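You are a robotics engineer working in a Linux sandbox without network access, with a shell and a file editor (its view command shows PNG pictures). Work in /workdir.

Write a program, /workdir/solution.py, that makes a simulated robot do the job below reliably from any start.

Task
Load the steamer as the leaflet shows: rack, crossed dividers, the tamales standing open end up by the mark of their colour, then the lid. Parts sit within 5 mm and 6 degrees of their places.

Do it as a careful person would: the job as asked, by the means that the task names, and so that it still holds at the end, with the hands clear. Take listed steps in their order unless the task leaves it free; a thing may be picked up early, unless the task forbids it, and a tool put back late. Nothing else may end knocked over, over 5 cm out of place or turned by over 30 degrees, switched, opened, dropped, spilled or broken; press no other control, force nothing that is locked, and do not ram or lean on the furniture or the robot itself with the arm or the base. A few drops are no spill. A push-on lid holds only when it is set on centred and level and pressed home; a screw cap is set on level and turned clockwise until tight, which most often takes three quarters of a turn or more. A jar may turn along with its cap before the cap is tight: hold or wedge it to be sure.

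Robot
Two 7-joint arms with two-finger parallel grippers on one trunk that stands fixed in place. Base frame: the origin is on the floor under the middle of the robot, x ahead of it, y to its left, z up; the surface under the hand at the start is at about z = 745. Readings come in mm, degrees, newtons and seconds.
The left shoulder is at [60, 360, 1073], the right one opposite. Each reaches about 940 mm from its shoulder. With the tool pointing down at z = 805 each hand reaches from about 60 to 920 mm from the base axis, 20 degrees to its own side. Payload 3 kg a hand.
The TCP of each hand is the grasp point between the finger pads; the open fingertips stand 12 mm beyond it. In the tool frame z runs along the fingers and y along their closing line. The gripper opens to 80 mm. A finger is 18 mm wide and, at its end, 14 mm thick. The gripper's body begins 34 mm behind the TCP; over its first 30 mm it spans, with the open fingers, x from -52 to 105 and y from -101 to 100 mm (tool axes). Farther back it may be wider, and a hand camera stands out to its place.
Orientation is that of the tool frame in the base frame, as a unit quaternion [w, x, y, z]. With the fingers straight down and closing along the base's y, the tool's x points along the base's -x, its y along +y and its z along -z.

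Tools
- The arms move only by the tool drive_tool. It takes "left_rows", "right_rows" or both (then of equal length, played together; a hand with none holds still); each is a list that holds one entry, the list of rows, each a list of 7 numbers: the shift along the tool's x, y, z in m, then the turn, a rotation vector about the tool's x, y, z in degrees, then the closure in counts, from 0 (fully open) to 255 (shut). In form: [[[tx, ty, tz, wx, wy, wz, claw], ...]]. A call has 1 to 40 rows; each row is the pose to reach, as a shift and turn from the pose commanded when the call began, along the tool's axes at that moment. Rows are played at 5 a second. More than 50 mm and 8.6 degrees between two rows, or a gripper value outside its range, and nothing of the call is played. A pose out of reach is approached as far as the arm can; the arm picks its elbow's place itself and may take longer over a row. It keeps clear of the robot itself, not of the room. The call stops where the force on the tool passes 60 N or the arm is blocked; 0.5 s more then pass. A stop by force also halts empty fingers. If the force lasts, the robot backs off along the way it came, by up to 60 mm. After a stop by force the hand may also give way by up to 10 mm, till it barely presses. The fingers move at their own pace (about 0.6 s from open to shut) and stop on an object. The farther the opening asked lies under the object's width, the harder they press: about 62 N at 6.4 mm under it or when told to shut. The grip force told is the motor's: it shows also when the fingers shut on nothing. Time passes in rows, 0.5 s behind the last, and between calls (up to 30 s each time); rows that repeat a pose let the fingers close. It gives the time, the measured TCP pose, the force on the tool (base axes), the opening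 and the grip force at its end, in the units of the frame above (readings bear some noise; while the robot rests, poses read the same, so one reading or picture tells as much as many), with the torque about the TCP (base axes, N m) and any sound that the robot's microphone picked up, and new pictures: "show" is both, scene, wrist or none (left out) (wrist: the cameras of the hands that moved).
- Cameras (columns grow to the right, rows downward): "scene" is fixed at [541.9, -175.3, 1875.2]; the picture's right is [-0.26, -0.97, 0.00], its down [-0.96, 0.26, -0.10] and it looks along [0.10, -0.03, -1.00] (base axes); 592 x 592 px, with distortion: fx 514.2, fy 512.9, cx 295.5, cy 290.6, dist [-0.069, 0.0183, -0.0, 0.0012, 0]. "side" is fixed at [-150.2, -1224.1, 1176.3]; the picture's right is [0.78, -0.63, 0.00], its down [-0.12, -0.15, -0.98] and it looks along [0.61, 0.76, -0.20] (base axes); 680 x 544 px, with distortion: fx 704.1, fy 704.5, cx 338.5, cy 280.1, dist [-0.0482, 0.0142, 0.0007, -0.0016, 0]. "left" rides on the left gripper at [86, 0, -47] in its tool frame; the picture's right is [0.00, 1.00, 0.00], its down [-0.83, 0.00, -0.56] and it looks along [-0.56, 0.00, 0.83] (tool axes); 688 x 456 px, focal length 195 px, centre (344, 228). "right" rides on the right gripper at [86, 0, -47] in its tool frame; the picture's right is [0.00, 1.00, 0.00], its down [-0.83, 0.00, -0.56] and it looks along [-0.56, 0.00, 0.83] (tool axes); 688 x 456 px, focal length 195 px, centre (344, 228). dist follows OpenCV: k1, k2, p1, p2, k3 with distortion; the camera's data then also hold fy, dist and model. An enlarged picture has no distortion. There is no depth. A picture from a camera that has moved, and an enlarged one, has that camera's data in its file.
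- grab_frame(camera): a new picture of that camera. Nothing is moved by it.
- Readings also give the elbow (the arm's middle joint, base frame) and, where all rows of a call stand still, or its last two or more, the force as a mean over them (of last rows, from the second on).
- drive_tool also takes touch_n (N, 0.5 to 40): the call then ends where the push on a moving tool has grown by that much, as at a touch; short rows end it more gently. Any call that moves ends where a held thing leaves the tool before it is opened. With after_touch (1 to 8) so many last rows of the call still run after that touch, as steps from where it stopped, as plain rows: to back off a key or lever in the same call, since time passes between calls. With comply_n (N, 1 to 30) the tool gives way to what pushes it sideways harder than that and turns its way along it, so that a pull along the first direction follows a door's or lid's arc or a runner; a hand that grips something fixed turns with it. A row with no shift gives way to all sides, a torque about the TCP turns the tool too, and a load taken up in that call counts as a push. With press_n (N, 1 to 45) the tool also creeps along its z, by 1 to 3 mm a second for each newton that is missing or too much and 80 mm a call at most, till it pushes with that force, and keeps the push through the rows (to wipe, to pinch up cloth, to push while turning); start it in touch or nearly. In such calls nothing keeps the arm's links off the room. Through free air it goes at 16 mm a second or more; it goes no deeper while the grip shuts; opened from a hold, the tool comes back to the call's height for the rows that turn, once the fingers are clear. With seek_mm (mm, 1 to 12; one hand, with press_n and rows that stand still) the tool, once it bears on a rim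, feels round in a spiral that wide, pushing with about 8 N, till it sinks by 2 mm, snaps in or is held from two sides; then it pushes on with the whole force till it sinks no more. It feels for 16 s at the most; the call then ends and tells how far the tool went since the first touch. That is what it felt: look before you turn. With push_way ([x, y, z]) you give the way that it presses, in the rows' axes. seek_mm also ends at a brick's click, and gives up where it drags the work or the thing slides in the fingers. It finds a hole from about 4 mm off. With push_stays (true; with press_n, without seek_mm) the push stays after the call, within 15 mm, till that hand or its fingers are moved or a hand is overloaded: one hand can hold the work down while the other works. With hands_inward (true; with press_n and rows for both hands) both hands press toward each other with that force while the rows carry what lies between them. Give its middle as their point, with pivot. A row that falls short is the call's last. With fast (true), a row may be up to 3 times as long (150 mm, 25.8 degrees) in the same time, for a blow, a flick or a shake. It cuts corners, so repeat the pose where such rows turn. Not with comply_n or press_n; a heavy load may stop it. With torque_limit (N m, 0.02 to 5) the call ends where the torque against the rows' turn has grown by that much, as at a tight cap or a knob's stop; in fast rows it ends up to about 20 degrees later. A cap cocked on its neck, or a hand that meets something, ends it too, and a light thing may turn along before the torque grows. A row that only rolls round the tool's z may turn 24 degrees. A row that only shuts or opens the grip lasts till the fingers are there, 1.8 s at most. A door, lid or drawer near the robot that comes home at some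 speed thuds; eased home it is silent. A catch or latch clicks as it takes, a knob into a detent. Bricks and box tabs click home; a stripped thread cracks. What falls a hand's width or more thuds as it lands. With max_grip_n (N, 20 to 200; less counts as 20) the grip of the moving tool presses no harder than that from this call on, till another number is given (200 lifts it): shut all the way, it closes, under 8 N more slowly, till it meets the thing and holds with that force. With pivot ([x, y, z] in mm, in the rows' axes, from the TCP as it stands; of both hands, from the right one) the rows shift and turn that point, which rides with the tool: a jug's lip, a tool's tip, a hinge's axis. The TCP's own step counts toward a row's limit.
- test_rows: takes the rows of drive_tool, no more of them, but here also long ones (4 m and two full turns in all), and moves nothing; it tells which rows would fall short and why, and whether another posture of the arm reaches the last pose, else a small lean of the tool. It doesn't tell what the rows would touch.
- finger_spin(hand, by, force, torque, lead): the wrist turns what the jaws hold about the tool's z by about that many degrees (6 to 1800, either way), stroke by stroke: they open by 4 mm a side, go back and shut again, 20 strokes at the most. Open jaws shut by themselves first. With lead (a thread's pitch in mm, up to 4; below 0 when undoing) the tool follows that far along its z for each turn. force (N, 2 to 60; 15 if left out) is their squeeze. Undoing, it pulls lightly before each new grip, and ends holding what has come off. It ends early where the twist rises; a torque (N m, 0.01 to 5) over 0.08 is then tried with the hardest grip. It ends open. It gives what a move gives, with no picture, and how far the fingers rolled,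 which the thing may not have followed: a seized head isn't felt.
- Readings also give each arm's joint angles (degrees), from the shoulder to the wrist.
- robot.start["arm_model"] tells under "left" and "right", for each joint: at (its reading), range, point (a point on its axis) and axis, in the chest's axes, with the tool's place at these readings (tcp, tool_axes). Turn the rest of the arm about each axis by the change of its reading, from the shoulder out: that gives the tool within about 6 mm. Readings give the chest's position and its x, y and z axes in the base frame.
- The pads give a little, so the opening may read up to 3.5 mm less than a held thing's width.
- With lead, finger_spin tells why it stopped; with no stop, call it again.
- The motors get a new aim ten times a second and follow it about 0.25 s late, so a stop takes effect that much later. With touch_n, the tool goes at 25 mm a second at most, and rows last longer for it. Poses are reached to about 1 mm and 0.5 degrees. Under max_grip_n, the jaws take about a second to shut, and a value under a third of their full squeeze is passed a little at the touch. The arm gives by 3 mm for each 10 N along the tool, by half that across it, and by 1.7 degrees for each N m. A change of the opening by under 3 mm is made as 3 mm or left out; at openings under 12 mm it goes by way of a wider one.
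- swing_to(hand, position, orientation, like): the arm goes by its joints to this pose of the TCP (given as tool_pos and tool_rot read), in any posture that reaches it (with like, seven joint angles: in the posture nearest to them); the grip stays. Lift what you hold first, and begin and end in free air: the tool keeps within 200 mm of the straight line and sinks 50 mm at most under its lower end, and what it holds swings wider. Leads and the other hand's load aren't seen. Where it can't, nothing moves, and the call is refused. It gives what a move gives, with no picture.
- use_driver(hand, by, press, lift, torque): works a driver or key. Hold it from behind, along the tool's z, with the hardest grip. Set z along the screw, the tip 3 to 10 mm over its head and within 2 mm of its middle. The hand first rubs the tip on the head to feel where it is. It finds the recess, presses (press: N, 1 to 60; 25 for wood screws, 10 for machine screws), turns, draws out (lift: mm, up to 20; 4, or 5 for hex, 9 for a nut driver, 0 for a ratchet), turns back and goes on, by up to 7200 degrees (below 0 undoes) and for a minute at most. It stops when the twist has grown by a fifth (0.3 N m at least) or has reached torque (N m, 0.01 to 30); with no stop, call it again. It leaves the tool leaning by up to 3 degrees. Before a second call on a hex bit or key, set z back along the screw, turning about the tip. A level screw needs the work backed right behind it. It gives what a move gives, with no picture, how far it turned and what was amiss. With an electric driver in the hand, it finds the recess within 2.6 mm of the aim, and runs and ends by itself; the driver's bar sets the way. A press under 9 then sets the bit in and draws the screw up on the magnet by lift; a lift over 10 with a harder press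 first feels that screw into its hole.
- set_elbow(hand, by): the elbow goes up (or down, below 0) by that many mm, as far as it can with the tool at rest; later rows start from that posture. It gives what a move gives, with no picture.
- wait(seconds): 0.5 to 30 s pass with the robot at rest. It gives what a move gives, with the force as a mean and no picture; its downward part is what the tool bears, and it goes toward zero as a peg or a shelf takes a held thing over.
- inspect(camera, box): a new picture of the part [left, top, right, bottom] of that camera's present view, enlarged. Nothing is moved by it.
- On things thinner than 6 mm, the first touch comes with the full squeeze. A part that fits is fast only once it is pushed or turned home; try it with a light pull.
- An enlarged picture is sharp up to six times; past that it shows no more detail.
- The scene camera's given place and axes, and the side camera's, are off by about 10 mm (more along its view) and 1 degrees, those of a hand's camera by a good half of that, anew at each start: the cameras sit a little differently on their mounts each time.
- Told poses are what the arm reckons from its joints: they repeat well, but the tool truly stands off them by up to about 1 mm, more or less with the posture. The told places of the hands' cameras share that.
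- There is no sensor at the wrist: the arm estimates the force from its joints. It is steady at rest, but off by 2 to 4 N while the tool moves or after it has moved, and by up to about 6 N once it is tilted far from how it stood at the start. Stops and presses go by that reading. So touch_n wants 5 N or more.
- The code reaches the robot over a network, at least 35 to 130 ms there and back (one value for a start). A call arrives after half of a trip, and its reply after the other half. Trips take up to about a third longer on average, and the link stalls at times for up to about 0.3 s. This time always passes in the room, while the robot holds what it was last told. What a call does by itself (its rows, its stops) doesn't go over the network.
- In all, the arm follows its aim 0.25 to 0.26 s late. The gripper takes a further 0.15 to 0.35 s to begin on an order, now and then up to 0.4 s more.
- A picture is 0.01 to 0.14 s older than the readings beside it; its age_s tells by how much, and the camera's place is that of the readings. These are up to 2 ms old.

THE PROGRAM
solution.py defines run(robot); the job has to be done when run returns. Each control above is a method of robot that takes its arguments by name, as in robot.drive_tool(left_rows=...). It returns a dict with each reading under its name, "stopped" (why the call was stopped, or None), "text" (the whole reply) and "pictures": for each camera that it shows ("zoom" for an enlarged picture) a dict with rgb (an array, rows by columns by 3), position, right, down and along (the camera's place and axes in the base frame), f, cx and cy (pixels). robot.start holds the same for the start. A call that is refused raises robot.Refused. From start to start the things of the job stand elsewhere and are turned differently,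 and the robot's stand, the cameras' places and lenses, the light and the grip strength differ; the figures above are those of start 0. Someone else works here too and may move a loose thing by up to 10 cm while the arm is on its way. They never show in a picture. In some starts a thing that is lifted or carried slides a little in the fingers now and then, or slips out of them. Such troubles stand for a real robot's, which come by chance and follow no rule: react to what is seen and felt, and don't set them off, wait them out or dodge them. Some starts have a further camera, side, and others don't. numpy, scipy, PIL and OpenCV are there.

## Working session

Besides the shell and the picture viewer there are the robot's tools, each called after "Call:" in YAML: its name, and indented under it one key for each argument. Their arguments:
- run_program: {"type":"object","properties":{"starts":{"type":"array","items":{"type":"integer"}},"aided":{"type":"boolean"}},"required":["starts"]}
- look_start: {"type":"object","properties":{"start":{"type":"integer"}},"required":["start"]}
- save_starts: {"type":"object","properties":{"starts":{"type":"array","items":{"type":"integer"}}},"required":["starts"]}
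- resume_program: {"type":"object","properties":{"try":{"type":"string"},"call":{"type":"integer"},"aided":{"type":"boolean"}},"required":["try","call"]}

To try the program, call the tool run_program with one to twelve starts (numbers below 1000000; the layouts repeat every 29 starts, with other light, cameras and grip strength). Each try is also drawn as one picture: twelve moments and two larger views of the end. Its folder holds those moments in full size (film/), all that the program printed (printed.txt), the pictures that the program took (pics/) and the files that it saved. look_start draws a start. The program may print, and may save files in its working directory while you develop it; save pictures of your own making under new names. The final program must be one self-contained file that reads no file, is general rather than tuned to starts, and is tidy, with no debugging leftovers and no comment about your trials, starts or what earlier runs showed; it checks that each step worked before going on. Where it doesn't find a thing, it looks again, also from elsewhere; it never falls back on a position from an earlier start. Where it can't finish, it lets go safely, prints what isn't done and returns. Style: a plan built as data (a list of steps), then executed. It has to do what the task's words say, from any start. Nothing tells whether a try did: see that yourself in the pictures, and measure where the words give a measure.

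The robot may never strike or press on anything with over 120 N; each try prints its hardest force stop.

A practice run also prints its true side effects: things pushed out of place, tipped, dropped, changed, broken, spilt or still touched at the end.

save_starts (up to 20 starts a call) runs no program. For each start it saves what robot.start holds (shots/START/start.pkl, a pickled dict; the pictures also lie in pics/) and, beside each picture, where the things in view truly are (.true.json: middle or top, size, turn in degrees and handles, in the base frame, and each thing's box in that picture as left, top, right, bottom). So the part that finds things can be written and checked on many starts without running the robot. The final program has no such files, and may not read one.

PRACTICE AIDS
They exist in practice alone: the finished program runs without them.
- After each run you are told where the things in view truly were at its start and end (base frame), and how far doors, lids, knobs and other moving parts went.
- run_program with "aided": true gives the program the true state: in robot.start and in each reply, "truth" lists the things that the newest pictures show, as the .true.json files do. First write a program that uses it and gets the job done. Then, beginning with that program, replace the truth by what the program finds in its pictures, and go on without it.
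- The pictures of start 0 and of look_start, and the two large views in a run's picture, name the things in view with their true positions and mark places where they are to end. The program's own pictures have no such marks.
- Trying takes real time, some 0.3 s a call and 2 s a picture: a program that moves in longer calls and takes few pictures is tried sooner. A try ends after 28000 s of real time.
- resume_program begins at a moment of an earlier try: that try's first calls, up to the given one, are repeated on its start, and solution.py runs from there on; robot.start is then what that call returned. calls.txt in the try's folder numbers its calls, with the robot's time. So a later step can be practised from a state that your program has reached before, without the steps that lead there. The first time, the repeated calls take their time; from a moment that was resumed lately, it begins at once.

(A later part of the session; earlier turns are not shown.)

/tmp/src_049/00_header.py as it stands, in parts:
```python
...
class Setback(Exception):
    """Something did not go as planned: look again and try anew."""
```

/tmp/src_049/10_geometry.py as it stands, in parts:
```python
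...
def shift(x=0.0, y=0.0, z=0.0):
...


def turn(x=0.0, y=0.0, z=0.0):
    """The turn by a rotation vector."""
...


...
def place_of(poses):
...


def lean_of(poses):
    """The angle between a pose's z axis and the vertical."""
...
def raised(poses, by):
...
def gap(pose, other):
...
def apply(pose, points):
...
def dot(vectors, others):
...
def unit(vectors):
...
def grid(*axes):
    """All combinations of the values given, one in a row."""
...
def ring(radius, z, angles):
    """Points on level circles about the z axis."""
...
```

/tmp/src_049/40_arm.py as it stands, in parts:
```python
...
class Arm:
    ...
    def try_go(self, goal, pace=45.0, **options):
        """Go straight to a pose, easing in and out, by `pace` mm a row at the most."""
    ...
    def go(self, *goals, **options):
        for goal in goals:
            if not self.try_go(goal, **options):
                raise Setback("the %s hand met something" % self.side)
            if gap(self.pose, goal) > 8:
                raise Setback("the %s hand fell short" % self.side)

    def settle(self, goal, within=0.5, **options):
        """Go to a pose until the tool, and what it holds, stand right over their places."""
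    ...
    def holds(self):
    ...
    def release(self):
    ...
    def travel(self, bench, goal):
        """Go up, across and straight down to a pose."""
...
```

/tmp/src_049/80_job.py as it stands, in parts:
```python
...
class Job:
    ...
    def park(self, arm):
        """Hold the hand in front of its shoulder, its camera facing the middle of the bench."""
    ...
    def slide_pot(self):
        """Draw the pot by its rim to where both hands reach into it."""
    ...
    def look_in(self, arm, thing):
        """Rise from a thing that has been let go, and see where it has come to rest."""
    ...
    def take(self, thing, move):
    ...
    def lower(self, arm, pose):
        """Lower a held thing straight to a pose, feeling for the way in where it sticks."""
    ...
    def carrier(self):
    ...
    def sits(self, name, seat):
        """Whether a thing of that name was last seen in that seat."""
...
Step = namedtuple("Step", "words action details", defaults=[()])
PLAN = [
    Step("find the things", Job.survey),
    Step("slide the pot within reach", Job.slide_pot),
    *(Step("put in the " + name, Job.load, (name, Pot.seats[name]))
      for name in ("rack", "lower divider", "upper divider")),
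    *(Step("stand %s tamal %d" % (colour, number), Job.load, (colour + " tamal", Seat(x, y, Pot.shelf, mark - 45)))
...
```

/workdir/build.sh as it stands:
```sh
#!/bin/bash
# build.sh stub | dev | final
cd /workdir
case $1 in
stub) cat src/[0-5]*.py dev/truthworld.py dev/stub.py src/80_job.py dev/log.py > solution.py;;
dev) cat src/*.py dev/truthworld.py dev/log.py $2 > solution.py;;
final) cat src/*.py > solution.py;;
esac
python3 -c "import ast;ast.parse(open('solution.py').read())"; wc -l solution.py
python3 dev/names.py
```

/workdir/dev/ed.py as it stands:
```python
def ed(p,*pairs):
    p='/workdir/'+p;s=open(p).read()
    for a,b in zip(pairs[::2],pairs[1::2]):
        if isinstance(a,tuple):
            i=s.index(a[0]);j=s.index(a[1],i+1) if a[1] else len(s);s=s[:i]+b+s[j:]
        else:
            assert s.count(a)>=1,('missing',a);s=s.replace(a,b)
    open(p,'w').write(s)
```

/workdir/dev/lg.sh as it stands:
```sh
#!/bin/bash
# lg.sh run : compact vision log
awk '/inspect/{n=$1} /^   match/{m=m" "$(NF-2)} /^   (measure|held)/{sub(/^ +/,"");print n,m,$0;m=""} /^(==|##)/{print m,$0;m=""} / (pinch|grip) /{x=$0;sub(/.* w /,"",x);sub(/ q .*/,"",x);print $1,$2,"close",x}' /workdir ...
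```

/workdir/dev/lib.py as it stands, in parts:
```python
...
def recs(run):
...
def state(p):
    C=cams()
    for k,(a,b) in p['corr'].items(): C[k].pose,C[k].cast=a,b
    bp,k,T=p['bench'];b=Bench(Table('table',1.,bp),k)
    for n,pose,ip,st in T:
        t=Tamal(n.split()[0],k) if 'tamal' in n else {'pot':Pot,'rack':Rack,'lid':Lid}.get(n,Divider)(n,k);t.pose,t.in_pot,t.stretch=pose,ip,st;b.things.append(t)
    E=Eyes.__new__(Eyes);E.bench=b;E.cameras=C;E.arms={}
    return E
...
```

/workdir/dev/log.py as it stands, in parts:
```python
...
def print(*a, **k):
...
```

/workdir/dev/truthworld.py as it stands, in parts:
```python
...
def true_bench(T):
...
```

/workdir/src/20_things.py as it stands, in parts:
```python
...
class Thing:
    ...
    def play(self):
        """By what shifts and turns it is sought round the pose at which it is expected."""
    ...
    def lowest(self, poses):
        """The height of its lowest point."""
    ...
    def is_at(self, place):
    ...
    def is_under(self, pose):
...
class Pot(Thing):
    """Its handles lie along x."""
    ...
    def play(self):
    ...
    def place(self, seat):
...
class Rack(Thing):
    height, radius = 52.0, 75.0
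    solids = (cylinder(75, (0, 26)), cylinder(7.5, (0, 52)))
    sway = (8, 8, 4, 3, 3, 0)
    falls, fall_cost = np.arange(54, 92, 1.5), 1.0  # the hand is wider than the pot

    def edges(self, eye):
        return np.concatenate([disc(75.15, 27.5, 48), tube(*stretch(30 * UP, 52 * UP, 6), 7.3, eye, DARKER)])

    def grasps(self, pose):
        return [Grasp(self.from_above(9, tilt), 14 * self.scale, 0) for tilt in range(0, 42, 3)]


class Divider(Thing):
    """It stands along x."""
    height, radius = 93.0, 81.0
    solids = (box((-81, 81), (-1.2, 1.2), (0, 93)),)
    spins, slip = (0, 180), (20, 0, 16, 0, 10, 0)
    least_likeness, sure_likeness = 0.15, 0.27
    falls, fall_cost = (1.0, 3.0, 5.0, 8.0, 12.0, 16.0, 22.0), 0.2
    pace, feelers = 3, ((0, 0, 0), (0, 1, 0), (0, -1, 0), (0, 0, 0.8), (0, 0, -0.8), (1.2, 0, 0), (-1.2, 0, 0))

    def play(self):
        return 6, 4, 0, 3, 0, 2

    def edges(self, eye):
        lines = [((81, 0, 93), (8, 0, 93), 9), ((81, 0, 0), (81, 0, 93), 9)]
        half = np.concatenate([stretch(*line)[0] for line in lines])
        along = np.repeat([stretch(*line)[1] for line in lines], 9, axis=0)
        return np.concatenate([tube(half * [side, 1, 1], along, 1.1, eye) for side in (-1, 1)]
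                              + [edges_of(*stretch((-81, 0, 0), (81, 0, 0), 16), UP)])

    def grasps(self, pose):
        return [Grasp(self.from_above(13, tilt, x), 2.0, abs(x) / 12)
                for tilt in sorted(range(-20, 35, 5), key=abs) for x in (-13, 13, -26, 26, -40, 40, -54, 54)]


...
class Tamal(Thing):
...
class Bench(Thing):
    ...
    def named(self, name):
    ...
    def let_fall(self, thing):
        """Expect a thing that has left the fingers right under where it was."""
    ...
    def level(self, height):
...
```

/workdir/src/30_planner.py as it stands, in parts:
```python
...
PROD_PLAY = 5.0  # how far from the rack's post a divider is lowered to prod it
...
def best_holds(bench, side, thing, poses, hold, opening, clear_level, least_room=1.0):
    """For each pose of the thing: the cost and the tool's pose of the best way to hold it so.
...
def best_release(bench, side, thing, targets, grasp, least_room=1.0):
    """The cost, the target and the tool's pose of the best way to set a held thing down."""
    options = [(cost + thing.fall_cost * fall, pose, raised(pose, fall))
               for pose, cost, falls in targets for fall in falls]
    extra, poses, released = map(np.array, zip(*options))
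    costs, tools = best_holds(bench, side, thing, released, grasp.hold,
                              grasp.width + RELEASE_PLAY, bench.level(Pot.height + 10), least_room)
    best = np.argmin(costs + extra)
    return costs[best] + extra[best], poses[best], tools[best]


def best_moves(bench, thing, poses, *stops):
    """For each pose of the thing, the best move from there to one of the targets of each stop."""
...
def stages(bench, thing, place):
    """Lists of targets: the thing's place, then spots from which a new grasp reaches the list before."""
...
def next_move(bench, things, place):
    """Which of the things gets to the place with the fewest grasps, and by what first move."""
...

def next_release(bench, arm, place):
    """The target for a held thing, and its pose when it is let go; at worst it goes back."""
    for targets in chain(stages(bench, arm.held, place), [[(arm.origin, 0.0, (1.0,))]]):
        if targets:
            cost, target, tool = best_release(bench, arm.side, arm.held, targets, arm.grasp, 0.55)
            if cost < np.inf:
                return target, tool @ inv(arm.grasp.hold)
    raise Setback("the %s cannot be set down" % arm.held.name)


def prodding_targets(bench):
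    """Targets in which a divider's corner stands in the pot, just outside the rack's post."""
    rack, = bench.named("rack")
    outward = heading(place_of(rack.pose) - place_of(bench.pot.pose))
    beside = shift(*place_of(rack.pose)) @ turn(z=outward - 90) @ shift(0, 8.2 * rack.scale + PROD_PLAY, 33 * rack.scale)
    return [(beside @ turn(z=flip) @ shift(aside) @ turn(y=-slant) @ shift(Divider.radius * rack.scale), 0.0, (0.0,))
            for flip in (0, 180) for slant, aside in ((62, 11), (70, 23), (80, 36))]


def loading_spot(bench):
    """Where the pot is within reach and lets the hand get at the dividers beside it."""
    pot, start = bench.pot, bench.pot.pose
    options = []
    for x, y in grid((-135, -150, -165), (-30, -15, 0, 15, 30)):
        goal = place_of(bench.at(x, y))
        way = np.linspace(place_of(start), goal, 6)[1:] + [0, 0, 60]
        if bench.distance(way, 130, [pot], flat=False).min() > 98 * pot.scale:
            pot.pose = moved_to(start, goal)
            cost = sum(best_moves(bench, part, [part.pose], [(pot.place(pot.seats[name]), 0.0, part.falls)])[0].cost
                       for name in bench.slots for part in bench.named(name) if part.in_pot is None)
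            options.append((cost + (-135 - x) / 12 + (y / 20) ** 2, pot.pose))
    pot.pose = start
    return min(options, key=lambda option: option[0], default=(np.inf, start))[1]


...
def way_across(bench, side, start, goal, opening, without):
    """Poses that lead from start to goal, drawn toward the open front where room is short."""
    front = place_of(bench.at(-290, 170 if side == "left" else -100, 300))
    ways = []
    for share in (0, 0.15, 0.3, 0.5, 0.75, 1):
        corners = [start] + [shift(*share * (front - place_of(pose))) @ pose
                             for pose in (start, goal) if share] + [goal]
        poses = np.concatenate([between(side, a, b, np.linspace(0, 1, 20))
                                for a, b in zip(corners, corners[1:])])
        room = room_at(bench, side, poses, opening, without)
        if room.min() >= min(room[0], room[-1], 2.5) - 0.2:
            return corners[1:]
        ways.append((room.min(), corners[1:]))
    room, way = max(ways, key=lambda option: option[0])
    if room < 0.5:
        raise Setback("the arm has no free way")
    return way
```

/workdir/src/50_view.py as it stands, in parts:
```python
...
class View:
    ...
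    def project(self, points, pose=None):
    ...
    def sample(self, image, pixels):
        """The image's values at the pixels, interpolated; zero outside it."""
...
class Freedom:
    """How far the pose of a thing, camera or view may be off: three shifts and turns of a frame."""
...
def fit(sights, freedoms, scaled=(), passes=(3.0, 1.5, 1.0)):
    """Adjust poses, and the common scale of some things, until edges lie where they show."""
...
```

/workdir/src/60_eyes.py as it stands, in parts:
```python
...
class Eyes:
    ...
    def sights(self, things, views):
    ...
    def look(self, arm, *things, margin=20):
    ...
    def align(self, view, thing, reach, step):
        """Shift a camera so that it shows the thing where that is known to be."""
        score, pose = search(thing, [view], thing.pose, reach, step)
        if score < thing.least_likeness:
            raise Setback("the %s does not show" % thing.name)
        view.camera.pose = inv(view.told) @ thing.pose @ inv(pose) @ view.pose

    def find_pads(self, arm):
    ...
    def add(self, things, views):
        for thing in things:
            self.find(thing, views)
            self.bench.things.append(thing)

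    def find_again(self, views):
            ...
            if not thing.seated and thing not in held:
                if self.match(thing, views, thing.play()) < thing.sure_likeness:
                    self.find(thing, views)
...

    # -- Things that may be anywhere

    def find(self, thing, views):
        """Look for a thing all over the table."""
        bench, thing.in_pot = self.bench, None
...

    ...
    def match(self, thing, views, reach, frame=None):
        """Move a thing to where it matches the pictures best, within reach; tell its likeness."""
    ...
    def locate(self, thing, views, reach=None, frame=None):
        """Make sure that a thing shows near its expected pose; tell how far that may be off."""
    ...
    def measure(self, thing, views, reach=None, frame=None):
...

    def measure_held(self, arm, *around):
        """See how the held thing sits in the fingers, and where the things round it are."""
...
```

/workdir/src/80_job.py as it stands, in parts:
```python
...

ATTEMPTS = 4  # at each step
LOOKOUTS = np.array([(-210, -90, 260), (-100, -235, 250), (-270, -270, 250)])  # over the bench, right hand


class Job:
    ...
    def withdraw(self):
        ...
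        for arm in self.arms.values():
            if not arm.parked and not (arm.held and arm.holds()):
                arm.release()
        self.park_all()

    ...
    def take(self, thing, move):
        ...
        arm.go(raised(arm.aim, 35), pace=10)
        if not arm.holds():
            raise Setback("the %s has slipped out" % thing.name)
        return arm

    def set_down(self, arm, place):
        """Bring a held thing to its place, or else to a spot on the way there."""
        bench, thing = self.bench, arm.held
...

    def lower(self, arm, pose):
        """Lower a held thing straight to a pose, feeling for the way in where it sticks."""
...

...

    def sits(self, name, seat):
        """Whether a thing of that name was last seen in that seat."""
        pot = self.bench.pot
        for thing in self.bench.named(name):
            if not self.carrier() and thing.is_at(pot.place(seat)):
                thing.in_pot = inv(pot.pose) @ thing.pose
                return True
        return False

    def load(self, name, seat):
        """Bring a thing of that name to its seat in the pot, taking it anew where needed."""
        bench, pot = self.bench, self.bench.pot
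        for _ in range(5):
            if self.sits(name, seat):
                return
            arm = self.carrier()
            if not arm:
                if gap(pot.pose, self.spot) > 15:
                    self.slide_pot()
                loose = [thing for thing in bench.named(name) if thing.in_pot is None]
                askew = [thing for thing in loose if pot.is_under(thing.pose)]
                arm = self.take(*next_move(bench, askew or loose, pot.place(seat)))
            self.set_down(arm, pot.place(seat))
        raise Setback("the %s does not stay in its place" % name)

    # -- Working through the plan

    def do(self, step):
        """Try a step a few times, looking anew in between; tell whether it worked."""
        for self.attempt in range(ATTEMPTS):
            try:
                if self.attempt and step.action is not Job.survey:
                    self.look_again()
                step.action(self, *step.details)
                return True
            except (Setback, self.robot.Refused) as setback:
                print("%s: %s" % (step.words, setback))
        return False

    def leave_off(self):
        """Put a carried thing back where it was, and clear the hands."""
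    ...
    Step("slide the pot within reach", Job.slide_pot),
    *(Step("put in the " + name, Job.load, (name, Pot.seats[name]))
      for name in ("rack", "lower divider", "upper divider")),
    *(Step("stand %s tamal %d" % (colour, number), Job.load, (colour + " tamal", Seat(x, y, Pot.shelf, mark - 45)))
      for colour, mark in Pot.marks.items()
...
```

```bash
cd /workdir && cat > /tmp/e.py <<'EOF'
import sys; sys.path.insert(0,'dev')
from ed import ed
ed('src/40_arm.py',
 '''            if not self.try_go(goal, **options):
                raise''', '''            done = self.try_go(goal, **options)
            if self.held and not self.holds():
                raise Setback("the %s has slipped out" % self.held.name)
            if not done:
                raise''')
ed('src/60_eyes.py',
 '''            self.find(thing, views)
            self.bench.things.append(thing)''', '''            if not self.find(thing, views):
                raise Setback("the %s does not show" % thing.name)
            self.bench.things.append(thing)''',
 ('                if self.match(thing, views, thing.play()) < thing.sure', '    # -- Things that may be'),
 '''                known = thing.pose, thing.in_pot
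                enough = thing.sure_likeness if thing.in_pot is None else thing.least_likeness
                if self.match(thing, views, thing.play()) >= enough:
                    self.measure(thing, views)
                elif not self.find(thing, views):
                    thing.pose, thing.in_pot = known
                    raise Setback("the %s does not show" % thing.name)

''',
 '"""Look for a thing all over the table."""', '"""Look for a thing all over the table; tell whether it shows."""',
 '''        if score < thing.least_likeness:
            raise Setback("the %s does not show" % thing.name)
        self.measure(thing, views)
''', '''        if score >= thing.least_likeness:
            self.measure(thing, views)
        return score >= thing.least_likeness
''',
 '    def measure_held(', '''    def measure_in_pot(self, *things):
        """See from above how things stand in the pot."""
        pot = self.bench.pot
        view = self.cameras["scene"].look(pot)
        known = self.locate(pot, [view]).expected
        fit(self.sights([pot], [view]), [Freedom(pot, (3, 3, 0, 0, 0, 1))])
        view.pose, pot.pose = known @ inv(pot.pose) @ view.pose, known
        for thing in things:
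            self.measure(thing, [view])

    def measure_held(''')
ed('src/80_job.py',
 '''            if not arm.parked and not (arm.held and arm.holds()):
                arm.release()
''', '''            if arm.held and not arm.holds():
                self.bench.let_fall(arm.held)
                arm.release()
            elif not arm.held and not arm.parked:
                arm.release()
''',
 '''        if not arm.holds():
            raise Setback("the %s has slipped out" % thing.name)
''', '',
 ('    def set_down(', '    def lower('), '''    def bring(self, arm, pose):
        """Carry a held thing over a pose, see how it sits in the fingers, and lower it."""
        bench, thing = self.bench, arm.held
        around = [bench.pot] if bench.pot.is_under(pose) else []
        base = (around or [bench])[0]
        depth = max(bench.level(Pot.height + 8 if around else 40) - thing.lowest(pose), 12)
        pose = inv(base.pose) @ pose
        arm.travel(bench, raised(base.pose @ pose @ arm.grasp.hold, depth + 14))
        for _ in range(2):
            self.eyes.measure_held(arm, *around)
            arm.settle(raised(base.pose @ pose @ arm.grasp.hold, depth))
        self.lower(arm, base.pose @ pose)

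    def set_down(self, arm, place):
        """Bring a held thing to its place, or else to a spot on the way there."""
        thing = arm.held
        self.bring(arm, next_release(self.bench, arm, stages(self.bench, thing, place)))
        arm.release()
        self.bench.let_fall(thing)
        if isinstance(thing, Tamal) and thing.in_pot is not None:
            self.park(arm)
            self.eyes.measure_in_pot(thing)
        else:
            self.look_in(arm, thing)

''',
 ('    def sits(', '    # -- Working through'), '''    def sits(self, name, seat):
        """Whether a thing of that name was last seen in that seat."""
        for thing in self.bench.named(name):
            if thing.in_pot is not None and thing.is_at(self.bench.pot.place(seat)):
                thing.seated = True
                return True
        return False

    def load(self, name, seat):
        """Bring a thing of that name to its seat in the pot, taking it anew where needed."""
        bench, pot = self.bench, self.bench.pot
        for _ in range(5):
            if self.sits(name, seat):
                return
            arm = self.carrier()
            if not arm:
                if gap(pot.pose, self.spot) > 15:
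                    self.slide_pot()
                loose = [thing for thing in bench.named(name) if not thing.seated]
                askew = [thing for thing in loose if thing.in_pot is not None]
                arm = self.take(*next_move(bench, askew or loose, pot.place(seat)))
            self.set_down(arm, pot.place(seat))
        raise Setback("the %s does not stay in its place" % name)

    def centre_rack(self):
        """Prod the rack to the pot's middle with the lower divider, since no finger gets at it."""
        bench, pot = self.bench, self.bench.pot
        (rack,), (divider,) = bench.named("rack"), bench.named("lower divider")
        for _ in range(4):
            if norm(rack.in_pot[:2, 3]) < RACK_PLAY:
                return
            arm = self.carrier()
            if not arm:
                seat = [(pot.place(pot.seats[divider.name]), 0.0, divider.falls)]
                move, = best_moves(bench, divider, [divider.pose], prodding_targets(bench), seat)
                if move.cost == np.inf:
                    raise Setback("no grasp brings the divider to the rack")
                arm = self.take(divider, move)
            self.park(arm)
            self.bring(arm, next_release(bench, arm, [prodding_targets(bench)]))
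            way = (place_of(pot.pose) - place_of(rack.pose)) * [1, 1, 0]
            start = arm.aim
            arm.settle(shift(*way + PROD_PLAY * unit(way)) @ start, pace=2, touch_n=10)
            arm.go(start, pace=4)
            self.park(arm)
            self.eyes.measure_in_pot(rack)
        raise Setback("the rack does not come to the middle")

''',
 ('''    *(Step("put in the " + name''', '    *(Step("stand'), '''    Step("put in the rack", Job.load, ("rack", Pot.seats["rack"])),
    Step("centre the rack", Job.centre_rack),
    Step("put in the lower divider", Job.load, ("lower divider", Pot.seats["lower divider"])),
    Step("cross it with the upper divider", Job.load, ("upper divider", Pot.seats["upper divider"])),
''',
 'ATTEMPTS = 4  # at each step\n', 'ATTEMPTS = 4  # at each step\nRACK_PLAY = 2.2  # how far off the middle the rack\'s post may be for the dividers to pass it\n')
ed('src/30_planner.py', ('def next_release', '    raise Setback("the %s cannot be set'), '''def next_release(bench, arm, choices):
    """The pose to which to lower a held thing: over the first list of targets that is within reach."""
    for targets in filter(None, choices):
        cost, tool = best_release(bench, arm.side, arm.held, targets, arm.grasp, 0.55)
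        if cost < np.inf:
            return tool @ inv(arm.grasp.hold)
''',
 '"""The cost, the target and the tool', '"""The cost and the tool',
 ('    options = [(cost + thing.fall_cost', '    costs, tools = best_holds(bench, side, thing, released'), '''    options = [(cost + thing.fall_cost * fall, raised(pose, fall)) for pose, cost, falls in targets for fall in falls]
    extra, released = map(np.array, zip(*options))
''', 'return costs[best] + extra[best], poses[best], tools[best]', 'return costs[best] + extra[best], tools[best]')
ed('src/80_job.py', '        self.bring(arm, next_release(self.bench, arm, stages(self.bench, thing, place)))\n',
 '        back = [(arm.origin, 0.0, (1.0,))]\n        self.bring(arm, next_release(self.bench, arm, chain(stages(self.bench, thing, place), [back])))\n',
 'or else to a spot on the way there.', 'or else to a spot on the way there, or at worst back.')
ed('src/20_things.py', '''    sway = (8, 8, 4, 3, 3, 0)
    falls, fall_cost = np.arange(54''', '''    sway, tolerance = (8, 8, 4, 3, 3, 0), (11, 4)  # it is centred afterwards
    falls, fall_cost = np.arange(54''')
EOF
python3 /tmp/e.py; ./build.sh dev; cat dev/plan_all.py | head -30; cat dev/layouts.py | head -30
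```

```text
1727 solution.py
from lib import *
import layouts
def one(s):
    b=true_bench(layouts.load(s));k=b.scale;t0=time.time()
    b.pot.pose=loading_spot(b)
    steps=[('rack',shift(z=3.5*k)),('lower divider',shift(z=29.5*k)@turn(z=90)),('upper divider',shift(z=29.5*k))]
    for c,a in Pot.marks.items():
        for x,y in((20.3,60.5),(60.5,20.3),(26,26)): steps.append((c+' tamal',turn(z=a-45)@shift(x*k,y*k,29.5*k)))
    steps.append(('lid',shift(z=145*k)))
    out=[str((apply(inv(b.pose),place_of(b.pot.pose))[:2]/k).round())]
    for n,seat in steps:
        place=b.pot.pose@seat
        c=[t for t in b.named(n) if t.seat is None]
        t=min(c,key=lambda t:best_moves(b,t,[t.pose],[(place,0,t.falls)])[0].cost) if len(c)>1 else c[0]
        for i in range(4):
            m=next_move(b,t,place)
            if m.cost==np.inf: out.append(n[0]+':FAIL');break
            fin=np.allclose(m.target,place)
            _,_,tool=best_release(b,m.side,t,[(m.target,0,t.falls)],m.grasp)
            if 'tamal' not in n or m.cost>11 or not fin: out.append(f"{n[0]}{m.side[0].upper()}{180-lean_of(m.pick):.0f}x{m.grasp.hold[0,3]:.0f}"+(f"f{(tool@inv(m.grasp.hold))[2,3]-place[2,3]:.0f}c{m.cost:.0f}" if fin else f"->{180-lean_of(tool):.0f}{apply(inv(b.pose),t.middle(m.target)).round().astype(int)}c{m.cost:.0f}"))
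            t.pose=m.target
            if fin:break
        t.pose=place;t.seat=seat
    return f'{s} {time.time()-t0:.0f}s '+' '.join(out)
if __name__=='__main__':
    from multiprocessing import Pool
    for r in Pool(2).imap(one,[int(a) for a in sys.argv[1:]] or range(29)): print(r,flush=True)
import json,glob,numpy as np,pickle
def load(s):
    seen={}
    for f in sorted(glob.glob(f'shots/{s}/pics/*.true.json')):
        d=json.load(open(f)); d=d if isinstance(d,list) else d.get('things',d.get('truth'))
        for t in d: seen[(t['name'],tuple(t.get('centre',t.get('middle',[0]))))]=t
    return list(seen.values())
def frame(T):
    D=sorted([t for t in T if 'divider' in t['name']],key=lambda t:t['name'])
    lo,up=[np.array(t['centre']) for t in D]
    O=(lo+up)/2;O[2]=D[0]['foot_top_z'][0];v=(lo-up);k=np.linalg.norm(v)/265.4;v/=np.linalg.norm(v);u=np.cross(v,[0,0,1]);return O,np.stack([u,v,[0,0,1]],1),k
if __name__=='__main__':
  for s in range(29):
    T=load(s)
    try:O,B,k=frame(T)
    except Exception as e: print(s,'?',len(T));continue
    out=[]
    for t in T:
        p=(np.array(t['centre'])-O)@B/k
        if 'tamal' in t['name']:
            if min(np.hypot(p[0]-x,abs(p[1])-y) for x in(-130,-197) for y in (177,244,311))>12: out.append(f"{t['name'][0]}({p[0]:.0f},{p[1]:.0f},t{t['tilt']})")
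        elif 'divider' not in t['name']: out.append(f"{t['name'][8:]}({p[0]:.0f},{p[1]:.0f})")
    print(s,O.round(),round(np.degrees(np.arctan2(B[1,0],B[0,0]))),round(k,3),len(T),*out)
```

```bash
cd /workdir && export OMP_NUM_THREADS=1 && cat > dev/prod_all.py <<'EOF'
from lib import *
import layouts
def one(s):
    b=true_bench(layouts.load(s));k=b.scale;t0=time.time();pot=b.pot
    pot.pose=loading_spot(b);(rack,),(d,)=b.named('rack'),b.named('lower divider');out=[]
    for a in range(0,360,45):
        rack.pose=shift(*ring(7,0,a+s))@pot.place(pot.seats['rack'])
        m,=best_moves(b,d,[d.pose],prodding_targets(b),[(pot.place(pot.seats[d.name]),0.,d.falls)])
        if m.cost==np.inf: out.append('FAIL');continue
        c,tool=best_release(b,m.side,d,prodding_targets(b),m.grasp)
        out.append('%s%.0f/%.0fx%.0f c%.0f'%(m.side[0],180-lean_of(m.pick),180-lean_of(tool),m.grasp.hold[0,3],m.cost))
    return f'{s} {time.time()-t0:.0f}s '+' | '.join(out)
if __name__=='__main__':
    from multiprocessing import Pool
    for r in Pool(2).imap(one,[int(a) for a in sys.argv[1:]] or range(29)): print(r,flush=True)
EOF
timeout 550 python3 dev/prod_all.py 0 1 3 5 7 10 14 18 21 24
```

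```text
0 20s r5/57x13 c8 | r10/52x-14 c9 | FAIL | r15/47x-14 c15 | r5/57x13 c8 | r10/52x-14 c9 | FAIL | r10/52x14 c11
1 15s r20/42x-15 c9 | r20/42x-15 c9 | FAIL | r20/42x15 c11 | r20/42x-15 c9 | r20/42x-15 c9 | FAIL | r20/42x-15 c10
3 19s l10/52x-14 c8 | r30/32x-10 c12 | l10/52x-14 c8 | l10/52x-14 c8 | l10/52x-14 c8 | r30/32x-10 c11 | l10/52x-14 c8 | r30/32x-10 c13
5 14s r25/37x29 c10 | r25/37x29 c11 | l30/32x43 c14 | r25/37x29 c10 | r25/37x29 c10 | r25/37x29 c10 | l30/40x43 c15 | r25/37x29 c10
7 17s l10/52x-14 c9 | l25/37x16 c17 | l10/52x-14 c10 | l10/52x-14 c9 | l10/52x-14 c9 | l25/37x16 c15 | l10/52x-14 c9 | l10/52x-14 c11
10 17s l15/47x-14 c9 | l25/37x-10 c14 | l15/47x-14 c9 | l30/32x-10 c11 | l15/47x-14 c9 | l25/37x-10 c15 | l15/47x-14 c9 | FAIL
14 15s r25/37x16 c9 | r25/37x16 c10 | FAIL | r25/37x16 c9 | r25/37x16 c9 | r25/37x16 c10 | FAIL | r25/37x16 c9
18 16s l15/47x-14 c8 | r30/32x29 c14 | l15/47x-14 c8 | l15/47x-14 c8 | l15/47x-14 c8 | r30/32x29 c14 | l15/47x-14 c8 | r30/32x29 c14
21 18s r10/52x14 c8 | r10/52x-14 c10 | FAIL | r10/52x14 c9 | r10/52x14 c8 | r10/52x-14 c11 | FAIL | r10/52x14 c9
24 17s l15/47x-14 c9 | r20/42x-15 c10 | l20/42x-15 c8 | l20/42x-15 c8 | l15/47x-14 c9 | r20/42x-15 c10 | l20/42x-15 c8 | l15/47x-14 c9
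```

```bash
cd /workdir && export OMP_NUM_THREADS=1 && cat > /tmp/e.py <<'EOF'
import sys; sys.path.insert(0,'dev')
from ed import ed
ed('src/30_planner.py', ('    beside = shift(*place_of(rack.pose))', '\n\ndef loading_spot'),
'''    targets = []
    for skew, flip in grid((0, -20, 20, -40, 40), (0, 180)):
        corner = turn(z=outward + skew - 90) @ shift(0, 8.2 * rack.scale + PROD_PLAY, 33 * rack.scale) @ turn(z=flip)
        for slant, aside in ((62, 11), (70, 23)):
            slanted = shift(aside) @ turn(y=-slant) @ shift(Divider.radius * rack.scale)
            targets.append((shift(*place_of(rack.pose)) @ corner @ slanted, abs(skew) / 10, (0.0,)))
    return targets
''')
ed('src/80_job.py', '''            start = arm.aim
            arm.settle(shift(*way + PROD_PLAY * unit(way)) @ start, pace=2, touch_n=10)''',
'''            start, face = arm.aim, divider.pose[:3, 1]
            arm.settle(shift(*way + PROD_PLAY * face * np.sign(dot(face, way))) @ start, pace=2, touch_n=10)''')
EOF
python3 /tmp/e.py; timeout 550 python3 dev/prod_all.py 0 1 10 14 21 23 6 9
cat > dev/x9.py <<'EOF'

PLAN[:] = PLAN[:6] + PLAN[-1:]
_nr = next_release
def next_release(bench, arm, choices):
    pose = _nr(bench, arm, choices)
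    if arm.held.name == 'rack':
        a = int(bench.pose[1, 3] * 1000) % 4 * 45 + 180 * (int(bench.pose[0, 3] * 1000) % 2); print('offset', a); pose = shift(*ring(4.5, 0, a)) @ pose
    return pose
EOF
./build.sh dev dev/x9.py
```

```text
0 20s r5/57x13 c8 | r10/52x-14 c9 | r5/57x-13 c13 | r5/57x13 c10 | r5/57x13 c8 | r10/52x-14 c9 | r10/52x-14 c14 | r5/57x13 c10
1 16s r20/42x-15 c9 | r20/42x-15 c9 | r20/42x-15 c12 | r20/42x-15 c11 | r20/42x-15 c9 | r20/42x-15 c9 | r20/42x-15 c13 | r20/42x-15 c10
10 17s l15/47x-14 c9 | l30/32x-10 c13 | l15/47x-14 c9 | l15/47x-14 c10 | l15/47x-14 c9 | l30/32x-10 c12 | l15/47x-14 c9 | l15/47x-14 c11
14 15s r25/37x16 c9 | r25/37x16 c10 | r25/37x16 c13 | r25/37x16 c9 | r25/37x16 c9 | r25/37x16 c10 | r25/37x16 c13 | r25/37x16 c9
21 19s r10/52x14 c8 | r10/52x-14 c10 | r10/52x14 c14 | r10/52x14 c9 | r10/52x14 c8 | r10/52x-14 c10 | r10/52x14 c13 | r10/52x14 c9
23 19s r10/52x14 c9 | r10/52x-14 c11 | r10/52x14 c15 | r10/52x14 c10 | r10/52x14 c9 | r10/52x14 c11 | r10/52x14 c14 | r10/52x14 c10
6 18s l25/37x-10 c10 | l25/37x-10 c12 | l25/37x-10 c10 | l10/52x-14 c10 | l25/37x-10 c10 | l25/37x-10 c13 | l25/37x-10 c10 | l25/37x-10 c12
9 22s r5/57x13 c8 | r25/37x-10 c9 | r30/32x-10 c13 | r25/37x-10 c9 | r5/57x13 c7 | r25/37x-10 c9 | r30/32x-10 c13 | r25/37x-10 c9
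1739 solution.py
```

Call:
run_program:
  starts: [29,34,36,43]
  aided: true

```text
start 29: the program ran to its end; ended at 300 s after 168 calls; force stops 0; side effects: none; picture: runs/052_start29/film.png
truly, at the start (base frame, mm): steamer pot middle [795.0, -249.0, 829.0], turned -93.0 degrees; steamer rack middle [844.0, -35.0, 781.0], turned 1.0 degrees; lower divider middle [838.0, -134.0, 801.0], turned -3.0 degrees; upper divider middle [826.0, -399.0, 801.0], turned -3.0 degrees; green tamal middle [656.0, -655.0, 797.0], turned 2.0 degrees; green tamal middle [586.0, -436.0, 797.0], turned 61.0 degrees; green tamal middle [714.0, -18.0, 806.0], turned -93.0 degrees; red tamal middle [692.0, -507.0, 806.0], turned -93.0 degrees; red tamal middle [711.0, -85.0, 806.0], turned -93.0 degrees; red tamal middle [652.0, 52.0, 806.0], turned -93.0 degrees; pink tamal middle [695.0, -440.0, 806.0], turned -93.0 degrees; pink tamal middle [717.0, 49.0, 806.0], turned -93.0 degrees; pink tamal middle [649.0, -15.0, 806.0], turned -93.0 degrees; yellow tamal middle [689.0, -574.0, 806.0], turned -93.0 degrees; yellow tamal middle [627.0, -504.0, 806.0], turned -93.0 degrees; yellow tamal middle [646.0, -82.0, 806.0], turned -93.0 degrees
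truly, at the end (base frame, mm): steamer pot middle [698.0, -246.0, 829.0], turned -94.0 degrees; steamer rack middle [697.0, -247.0, 785.0], turned -13.0 degrees; lower divider middle [699.0, -246.0, 831.0], turned -94.0 degrees; upper divider middle [698.0, -246.0, 831.0], turned -4.0 degrees; green tamal middle [656.0, -655.0, 797.0], turned 2.0 degrees; green tamal middle [586.0, -436.0, 797.0], turned 61.0 degrees; green tamal middle [714.0, -18.0, 806.0], turned -93.0 degrees; red tamal middle [692.0, -507.0, 806.0], turned -93.0 degrees; red tamal middle [711.0, -85.0, 806.0], turned -93.0 degrees; red tamal middle [652.0, 52.0, 806.0], turned -93.0 degrees; pink tamal middle [695.0, -440.0, 806.0], turned -93.0 degrees; pink tamal middle [717.0, 49.0, 806.0], turned -93.0 degrees; pink tamal middle [649.0, -15.0, 806.0], turned -93.0 degrees; yellow tamal middle [689.0, -574.0, 806.0], turned -93.0 degrees; yellow tamal middle [627.0, -504.0, 806.0], turned -93.0 degrees; yellow tamal middle [645.0, -82.0, 806.0], turned -93.0 degrees
offset 0
The steamer is loaded.

start 34: the program ran to its end; ended at 174 s after 89 calls; force stops 0; side effects: ts rack is still touched; picture: runs/052_start34/film.png
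truly, at the start (base frame, mm): steamer pot middle [796.0, -179.0, 837.0], turned -96.0 degrees; steamer rack middle [897.0, 72.0, 788.0], turned -96.0 degrees; lower divider middle [880.0, -51.0, 809.0], turned -6.0 degrees; upper divider middle [854.0, -318.0, 809.0], turned -6.0 degrees; green tamal middle [638.0, -526.0, 814.0], turned -162.0 degrees; green tamal middle [653.0, -346.0, 814.0], turned -96.0 degrees; green tamal middle [761.0, 73.0, 814.0], turned -96.0 degrees; red tamal middle [712.0, -420.0, 814.0], turned -96.0 degrees; red tamal middle [754.0, 5.0, 814.0], turned -96.0 degrees; red tamal middle [702.0, 147.0, 814.0], turned -96.0 degrees; pink tamal middle [719.0, -352.0, 814.0], turned -96.0 degrees; pink tamal middle [829.0, 217.0, 804.0], turned 116.0 degrees; pink tamal middle [695.0, 79.0, 814.0], turned -96.0 degrees; yellow tamal middle [706.0, -488.0, 814.0], turned -96.0 degrees; yellow tamal middle [647.0, -414.0, 814.0], turned -96.0 degrees; yellow tamal middle [688.0, 12.0, 814.0], turned -96.0 degrees
truly, at the end (base frame, mm): steamer pot middle [680.0, -210.0, 837.0], turned -95.0 degrees; steamer rack middle [684.0, -207.0, 963.0], turned -124.0 degrees; lower divider middle [880.0, -51.0, 809.0], turned -6.0 degrees; upper divider middle [853.0, -318.0, 809.0], turned -6.0 degrees; green tamal middle [638.0, -526.0, 814.0], turned -162.0 degrees; green tamal middle [653.0, -346.0, 814.0], turned -96.0 degrees; green tamal middle [761.0, 73.0, 814.0], turned -96.0 degrees; red tamal middle [712.0, -420.0, 814.0], turned -96.0 degrees; red tamal middle [754.0, 5.0, 814.0], turned -96.0 degrees; red tamal middle [702.0, 147.0, 814.0], turned -96.0 degrees; pink tamal middle [719.0, -352.0, 814.0], turned -96.0 degrees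; pink tamal middle [829.0, 217.0, 804.0], turned 116.0 degrees; pink tamal middle [695.0, 79.0, 814.0], turned -96.0 degrees; yellow tamal middle [706.0, -488.0, 814.0], turned -96.0 degrees; yellow tamal middle [647.0, -414.0, 814.0], turned -96.0 degrees; yellow tamal middle [688.0, 12.0, 814.0], turned -96.0 degrees
offset 45
put in the rack: the pot is not where it should be
offset 45
put in the rack: the rack has shifted in the fingers
put in the rack: the arm has no free way
put in the rack: the arm has no free way
Not done: put in the rack; centre the rack; put in the lower divider; cross it with the upper divider; clear the hands

start 36: the program ran to its end; ended at 304 s after 177 calls; force stops 0; side effects: none; picture: runs/052_start36/film.png
truly, at the start (base frame, mm): steamer pot middle [773.0, -39.0, 828.0], turned -90.0 degrees; steamer rack middle [852.0, 235.0, 776.0], turned -90.0 degrees; lower divider middle [847.0, 104.0, 798.0], turned 0.0 degrees; upper divider middle [849.0, -182.0, 798.0], turned 0.0 degrees; green tamal middle [672.0, -401.0, 803.0], turned 136.0 degrees; green tamal middle [642.0, -229.0, 803.0], turned -90.0 degrees; green tamal middle [709.0, 222.0, 803.0], turned -90.0 degrees; red tamal middle [712.0, -301.0, 803.0], turned -90.0 degrees; red tamal middle [710.0, 150.0, 803.0], turned -90.0 degrees; red tamal middle [639.0, 293.0, 803.0], turned -90.0 degrees; pink tamal middle [712.0, -229.0, 803.0], turned -90.0 degrees; pink tamal middle [707.0, 334.0, 803.0], turned -178.0 degrees; pink tamal middle [639.0, 221.0, 803.0], turned -90.0 degrees; yellow tamal middle [766.0, -425.0, 803.0], turned -106.0 degrees; yellow tamal middle [642.0, -301.0, 803.0], turned -90.0 degrees; yellow tamal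 middle [640.0, 150.0, 803.0], turned -90.0 degrees
truly, at the end (base frame, mm): steamer pot middle [706.0, -38.0, 828.0], turned -89.0 degrees; steamer rack middle [705.0, -39.0, 780.0], turned -137.0 degrees; lower divider middle [706.0, -38.0, 830.0], turned -89.0 degrees; upper divider middle [705.0, -38.0, 830.0], turned 1.0 degrees; green tamal middle [672.0, -401.0, 803.0], turned 136.0 degrees; green tamal middle [642.0, -229.0, 803.0], turned -90.0 degrees; green tamal middle [709.0, 222.0, 803.0], turned -90.0 degrees; red tamal middle [712.0, -301.0, 803.0], turned -90.0 degrees; red tamal middle [710.0, 150.0, 803.0], turned -90.0 degrees; red tamal middle [639.0, 293.0, 803.0], turned -90.0 degrees; pink tamal middle [712.0, -229.0, 803.0], turned -90.0 degrees; pink tamal middle [707.0, 333.0, 803.0], turned -178.0 degrees; pink tamal middle [639.0, 221.0, 803.0], turned -90.0 degrees; yellow tamal middle [766.0, -425.0, 803.0], turned -106.0 degrees; yellow tamal middle [642.0, -301.0, 803.0], turned -90.0 degrees; yellow tamal middle [640.0, 150.0, 803.0], turned -90.0 degrees
offset 0
The steamer is loaded.

start 43: the program ran to its end; ended at 321 s after 189 calls; force stops 0; side effects: none; picture: runs/052_start43/film.png
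truly, at the start (base frame, mm): steamer pot middle [809.0, -189.0, 843.0], turned -92.0 degrees; steamer rack middle [888.0, 64.0, 791.0], turned -94.0 degrees; lower divider middle [874.0, -65.0, 813.0], turned -4.0 degrees; upper divider middle [853.0, -343.0, 813.0], turned -4.0 degrees; green tamal middle [657.0, -598.0, 808.0], turned 61.0 degrees; green tamal middle [645.0, -377.0, 818.0], turned -94.0 degrees; green tamal middle [747.0, 62.0, 818.0], turned -94.0 degrees; red tamal middle [709.0, -453.0, 818.0], turned -94.0 degrees; red tamal middle [742.0, -9.0, 818.0], turned -94.0 degrees; red tamal middle [683.0, 137.0, 818.0], turned -94.0 degrees; pink tamal middle [714.0, -382.0, 818.0], turned -94.0 degrees; pink tamal middle [752.0, 132.0, 818.0], turned -94.0 degrees; pink tamal middle [678.0, 67.0, 818.0], turned -94.0 degrees; yellow tamal middle [704.0, -523.0, 818.0], turned -94.0 degrees; yellow tamal middle [640.0, -448.0, 818.0], turned -94.0 degrees; yellow tamal middle [673.0, -4.0, 818.0], turned -94.0 degrees
truly, at the end (base frame, mm): steamer pot middle [691.0, -194.0, 843.0], turned -93.0 degrees; steamer rack middle [692.0, -195.0, 795.0], turned -64.0 degrees; lower divider middle [691.0, -194.0, 845.0], turned 87.0 degrees; upper divider middle [690.0, -195.0, 845.0], turned -3.0 degrees; green tamal middle [657.0, -598.0, 808.0], turned 61.0 degrees; green tamal middle [645.0, -377.0, 818.0], turned -94.0 degrees; green tamal middle [747.0, 62.0, 818.0], turned -94.0 degrees; red tamal middle [709.0, -453.0, 818.0], turned -94.0 degrees; red tamal middle [742.0, -9.0, 818.0], turned -94.0 degrees; red tamal middle [683.0, 137.0, 818.0], turned -94.0 degrees; pink tamal middle [714.0, -382.0, 818.0], turned -94.0 degrees;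 pink tamal middle [752.0, 132.0, 818.0], turned -94.0 degrees; pink tamal middle [678.0, 67.0, 818.0], turned -94.0 degrees; yellow tamal middle [704.0, -523.0, 818.0], turned -94.0 degrees; yellow tamal middle [640.0, -448.0, 818.0], turned -94.0 degrees; yellow tamal middle [673.0, -4.0, 818.0], turned -94.0 degrees
offset 135
The steamer is loaded.
```

```bash
cd /workdir; for s in 29 36 43; do dev/lg.sh 052_start$s | awk '/approach rack/{f=1} f' | grep -E 'm rack.*inpot|approach lower|held.*lower|m (lower|upper).*inpot' | cut -c1-150; echo; done; dev/lg.sh 052_start34 | awk '/approach pot/{f=1} f' | grep -v -E ' m (green|red|pink|yellow|lid|lower|upper)' | cut -c1-150;  grep -E '^(8[0-9]) ' runs/052_start34/log.txt | cut -c1-150
```

```text
76 0.65 m rack [0.7 -0.4 -0.] 0.1/0 inpot [4.4 -0.7 29.7]
 == approach lower right 5
94 0.33 0.36 held [10.9 -0.2 44.9] lower [-1. -2.4 1.1] 61.4/62 yaw -0.1 inpot [17.5 3.5 265.5] pot [-1.2 -2.1 0.4] 0.2/0 yaw 0.4
102 0.45 0.40 held [11.2 0. 44.5] lower [-0.7 -1.8 0.9] 62.2/63 yaw -0.6 inpot [17.6 4.4 252.8] pot [-1. -2.2 -0.2] 0.2/0 yaw 0.4
114 0.62 0.59 m rack [-1.4 -0.2 -1.2] 0.2/0 inpot [-1.3 0.9 29.6]
117 0.41 0.47 held [11.7 0. 46.9] lower [0.3 -0.3 0.5] 0.4/0 yaw -0.5 inpot [-1.1 -2. 216.6] pot [0.1 -0.1 0.6] 0.2/0 yaw 0.3
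121 0.42 0.47 held [10.8 0. 49.6] lower [0.1 0.8 -2.] 0.4/0 yaw 0.2 inpot [-0.6 1.2 203.3] pot [0.2 -0.1 1.3] 0.3/0 yaw 0.3
132 0.57 m lower [0.4 3.8 -0.2] 0.5/0 yaw 0.3 inpot [1. 3.9 75.2]
165 0.61 m upper [-0.7 1.3 1.9] 0.6/0 yaw 0.4 inpot [-0.3 0.5 76.7]

75 0.59 m rack [-1.5 0. -0.7] 0.1/0 inpot [-6.1 1.2 31.7]
 == approach lower left 10
96 0.42 0.58 held [-4.6 0.3 48.1] lower [-0.1 3.1 2.8] 62.3/62 yaw -0.2 inpot [-23.5 -3.7 284.3] pot [-0.4 2. -0.7] 0.2/0 yaw -0.3
104 0.44 0.58 held [-4.8 0.3 47.9] lower [0.4 2.7 2.4] 62.2/62 yaw 0.3 inpot [-22. -4.4 268.1] pot [-0.1 2.2 -0.9] 0.2/0 yaw -0.4
119 0.69 0.67 m rack [-0. 2.7 -1.1] 0.2/0 inpot [-0.8 -0.4 31.7]
123 0.45 0.60 held [-5. -0.2 50.2] lower [-0.1 0.8 0.9] 0.8/1 yaw -0.5 inpot [-0.9 1.7 230.] pot [-0.3 -0.1 -0.2] 0.1/0 yaw -0.5
126 0.44 0.62 held [-5. 0.1 49.9] lower [-0. 0.6 0.4] 0.2/0 yaw -0.5 inpot [0. -0.3 218.3] pot [-0.1 -0.2 -0.] 0.1/0 yaw -0.4
137 0.62 m lower [-0.7 -0.1 -1.] 0.1/0 yaw -0.4 inpot [0.4 -0.9 80.9]
173 0.60 m upper [0.1 0.7 -0.2] 0.5/0 yaw 0.0 inpot [-0.3 1.2 81.6]

84 0.63 m rack [-1.2 0.1 -0.6] 0.2/0 inpot [-2.9 -0.8 29.6]
 == approach lower right 25
104 0.38 0.45 held [-2.8 -1. 49.] lower [1.1 -0.9 4.] 57.6/57 yaw -0.3 inpot [-20.8 1. 277.3] pot [1.4 -1.4 0.4] 0.2/0 yaw 0.2
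108 0.41 0.46 held [-2.8 -0.6 48.8] lower [1.3 -2.2 3.7] 61.9/62 yaw -0.1 inpot [-18.4 3.3 265.2] pot [1.2 -1.9 0.2] 0.2/0 yaw 0.2
126 0.67 0.64 m rack [1.1 -1.9 -0.9] 0.2/0 inpot [1. -0.8 29.6]
130 0.47 0.53 held [1.8 -0.6 52.3] lower [-0.3 0.8 2.4] 2.4/3 yaw -0.5 inpot [1.7 3.3 227.7] pot [-0.4 0.3 0.5] 0.1/0 yaw 0.3
138 0.47 0.54 held [1.7 -0.8 52.] lower [-0.3 0.7 2.6] 0.3/0 yaw 0.2 inpot [-0.1 -0.6 215.7] pot [-0.5 0.2 0.6] 0.2/0 yaw 0.3
150 0.60 m lower [0.2 -1.6 0.3] 0.2/0 yaw 0.4 inpot [0.8 -0.7 80.5]
186 0.61 m upper [-0.2 -0.2 0.7] 0.5/0 yaw 0.2 inpot [-0.1 -0.9 80.9]

 == approach pot right 0
29 0.53 m pot [-0.1 -0.7 0.4] 0.3/0 yaw 0.3
31 0.57 m pot [-0.3 -0.9 0.6] 0.4/0 yaw 0.3
33 0.57 m pot [-0.4 -1. 0.6] 0.4/0 yaw 0.3
35 80.3 close 2.8 47.2
42 0.48 m pot [-0.7 -0.6 0.5] 0.5/0 yaw -0.1
 == approach rack left 33
50 0.61 m rack [-1.2 0.6 -0.1] 0.1/0
52 0.60 m rack [-1.3 0.6 -0.3] 0.1/0
54 0.59 m rack [-1.2 0.6 -0.2] 0.1/0
56 114.2 close 14.0 46.9
 ## offset 45
 0.48 0.09 ## put in the rack: the pot is not where it should be
75 0.07 0.63 0.63 m pot [-0.7 -0.2 0.8] 0.2/0 yaw 0.0
 ## offset 45
78 0.45 0.50 held [-14.5 0.9 25.1] rack [-1.4 0.3 -0.1] 5.8/6 inpot [0. 3.7 200.7] pot [-0.5 0.3 0.9] 0.2/0 yaw 0.0
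85 0.50 0.51 held [-14.2 1.2 25.2] rack [-1.3 0.2 -0.4] 0.2/1 inpot [3.3 2.7 185.5] pot [-0.6 0.6 0.8] 0.1/0 yaw 0.2
 ## put in the rack: the rack has shifted in the fingers
 ## put in the rack: the arm has no free way
 ## put in the rack: the arm has no free way
 ## Not done: put in the rack; centre the rack; put in the lower; cross it with the upper divider; clear the hands
80 167.8 l settle bring set_down [ 679.7 -203.   978.1] F [-0.4  0.3  1. ] w 13.9 46.3 q [  53   45  -12   81   26   16 -201]
81 168.6 l settle bring set_down [ 679.9 -203.2  977.6] F [-0.7  0.3 -0.3] w 13.9 47.4 q [  51   45  -10   81   23   16 -199]
82 169.4 l settle bring set_down [ 680.2 -203.2  978.1] F [ 0.4  0.4 -0.8] w 13.9 46.8 q [  51   45  -10   81   21   16 -197]
83 170.2 l settle bring set_down [ 679.8 -202.5  976.1] F [-0.1  0.5 -0.7] w 13.9 47.5 q [  51   45  -10   82   21   15 -197]
84 inspect left measure_held bring set_down
85 inspect right look_across measure_held bring
86 171.3 l settle bring set_down [ 679.7 -202.7  976.7] F [-0.2  1.5 -1.5] w 13.9 46.7 q [  49   45   -8   82   18   15 -195]
87 172.3 l settle bring set_down [ 679.9 -202.   977.1] F [ 1.4 -1.4  0.2] w 13.9 46.8 q [  46   44   -4   82   14   15 -193]
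88 173.1 l settle bring set_down [ 679.9 -202.2  976.8] F [-0.1  0.  -0.6] w 13.9 46.8 q [  46   44   -4   82   14   15 -193]
89 174.2 l rise travel park [ 680.6 -202.5  990.6] F [-0.5 -0.4 -2.4] w 13.9 47.1 q [  46   43   -5   82   13   16 -193]
```

```bash
cd /workdir && export OMP_NUM_THREADS=1 && cat > /tmp/e.py <<'EOF'
import sys; sys.path.insert(0,'dev')
from ed import ed
ed('src/30_planner.py', '''    room, way = max(ways, key=lambda option: option[0])
    if room < 0.5:''', '''    least, way = max(ways, key=lambda option: option[0])
    if least < min(0.5, room[0] - 1.5):''')
ed('src/20_things.py', 'spins, slip = (0, 180), (20, 0, 16, 0, 10, 0)', 'spins, slip, sway = (0, 180), (20, 0, 16, 0, 10, 0), (0, 8, 4, 3, 3, 3)')
ed('dev/lib.py', "t.pose,t.in_pot,t.stretch=pose,ip,st;", "t.pose,t.in_pot,t.stretch=pose,ip,st;t.seated=ip is not None;")
EOF
python3 /tmp/e.py; cat > dev/fill.py <<'EOF'
# fill.py run : filling scores at all seats in each scene picture of the pot
from lib import *
for run in sys.argv[1:]:
  for p in recs(run):
    if p['cam']!='scene' or 'bench' not in p: continue
    E=state(p);b=E.bench
    if not any(isinstance(t,Tamal) and t.in_pot is not None for t in b.things): continue
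    v=view(p,E.cameras);E.cameras['scene'].look=lambda *a:v
    try: E.measure_in_pot()
    except Setback: continue
    o=[]
    for st in [s for s in PLAN if s.words.startswith('stand')]:
        t=Tamal(st.details[0].split()[0],b.scale);pose=t.pose=b.pot.place(st.details[1]);t.in_pot=np.eye(4);keep=b.things;b.things=[x for x in keep if gap(x.pose,pose)>10]
        s=E.match(t,[v],t.play());o.append(('%2.0f/%.0f ' if len(keep)>len(b.things) else '(%2.0f/%.0f)')%(100*s,lean_of(t.pose)));b.things=keep
    print(p['n'],*o)
  print(v.sample(cv2.GaussianBlur(v.shades,(0,0),3),v.project(np.array([apply(t.pose,[0,0,94*t.scale]) for c in Pot.marks for t in b.named(c+' tamal')]))).reshape(4,3,3).mean(1)[:,1:].ravel()-np.tile(v.camera.cast[1:],4))
EOF
timeout 300 python3 dev/fill.py 049_start30; cat > dev/x2.py <<'EOF'

_mip = Eyes.measure_in_pot
def _li(self, *things):
    for t in things: t.least_likeness = -1
    try: _mip(self, *things)
    finally:
        for t in things: del t.least_likeness
Eyes.measure_in_pot = _li
EOF
./build.sh dev dev/x2.py
```

```text
559 42/1  47/1  46/2   0/0  43/3  38/3  43/2  32/5  (30/11) ( 4/22) (10/16) ( 5/10)
560 42/1  47/1  45/2  37/3  43/3  38/3  44/2  42/1  (28/11) ( 7/22) (10/17) ( 5/21)
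[-0.4   0.73  1.36  0.96  0.63  0.17  0.29  0.8 ]
1739 solution.py
```

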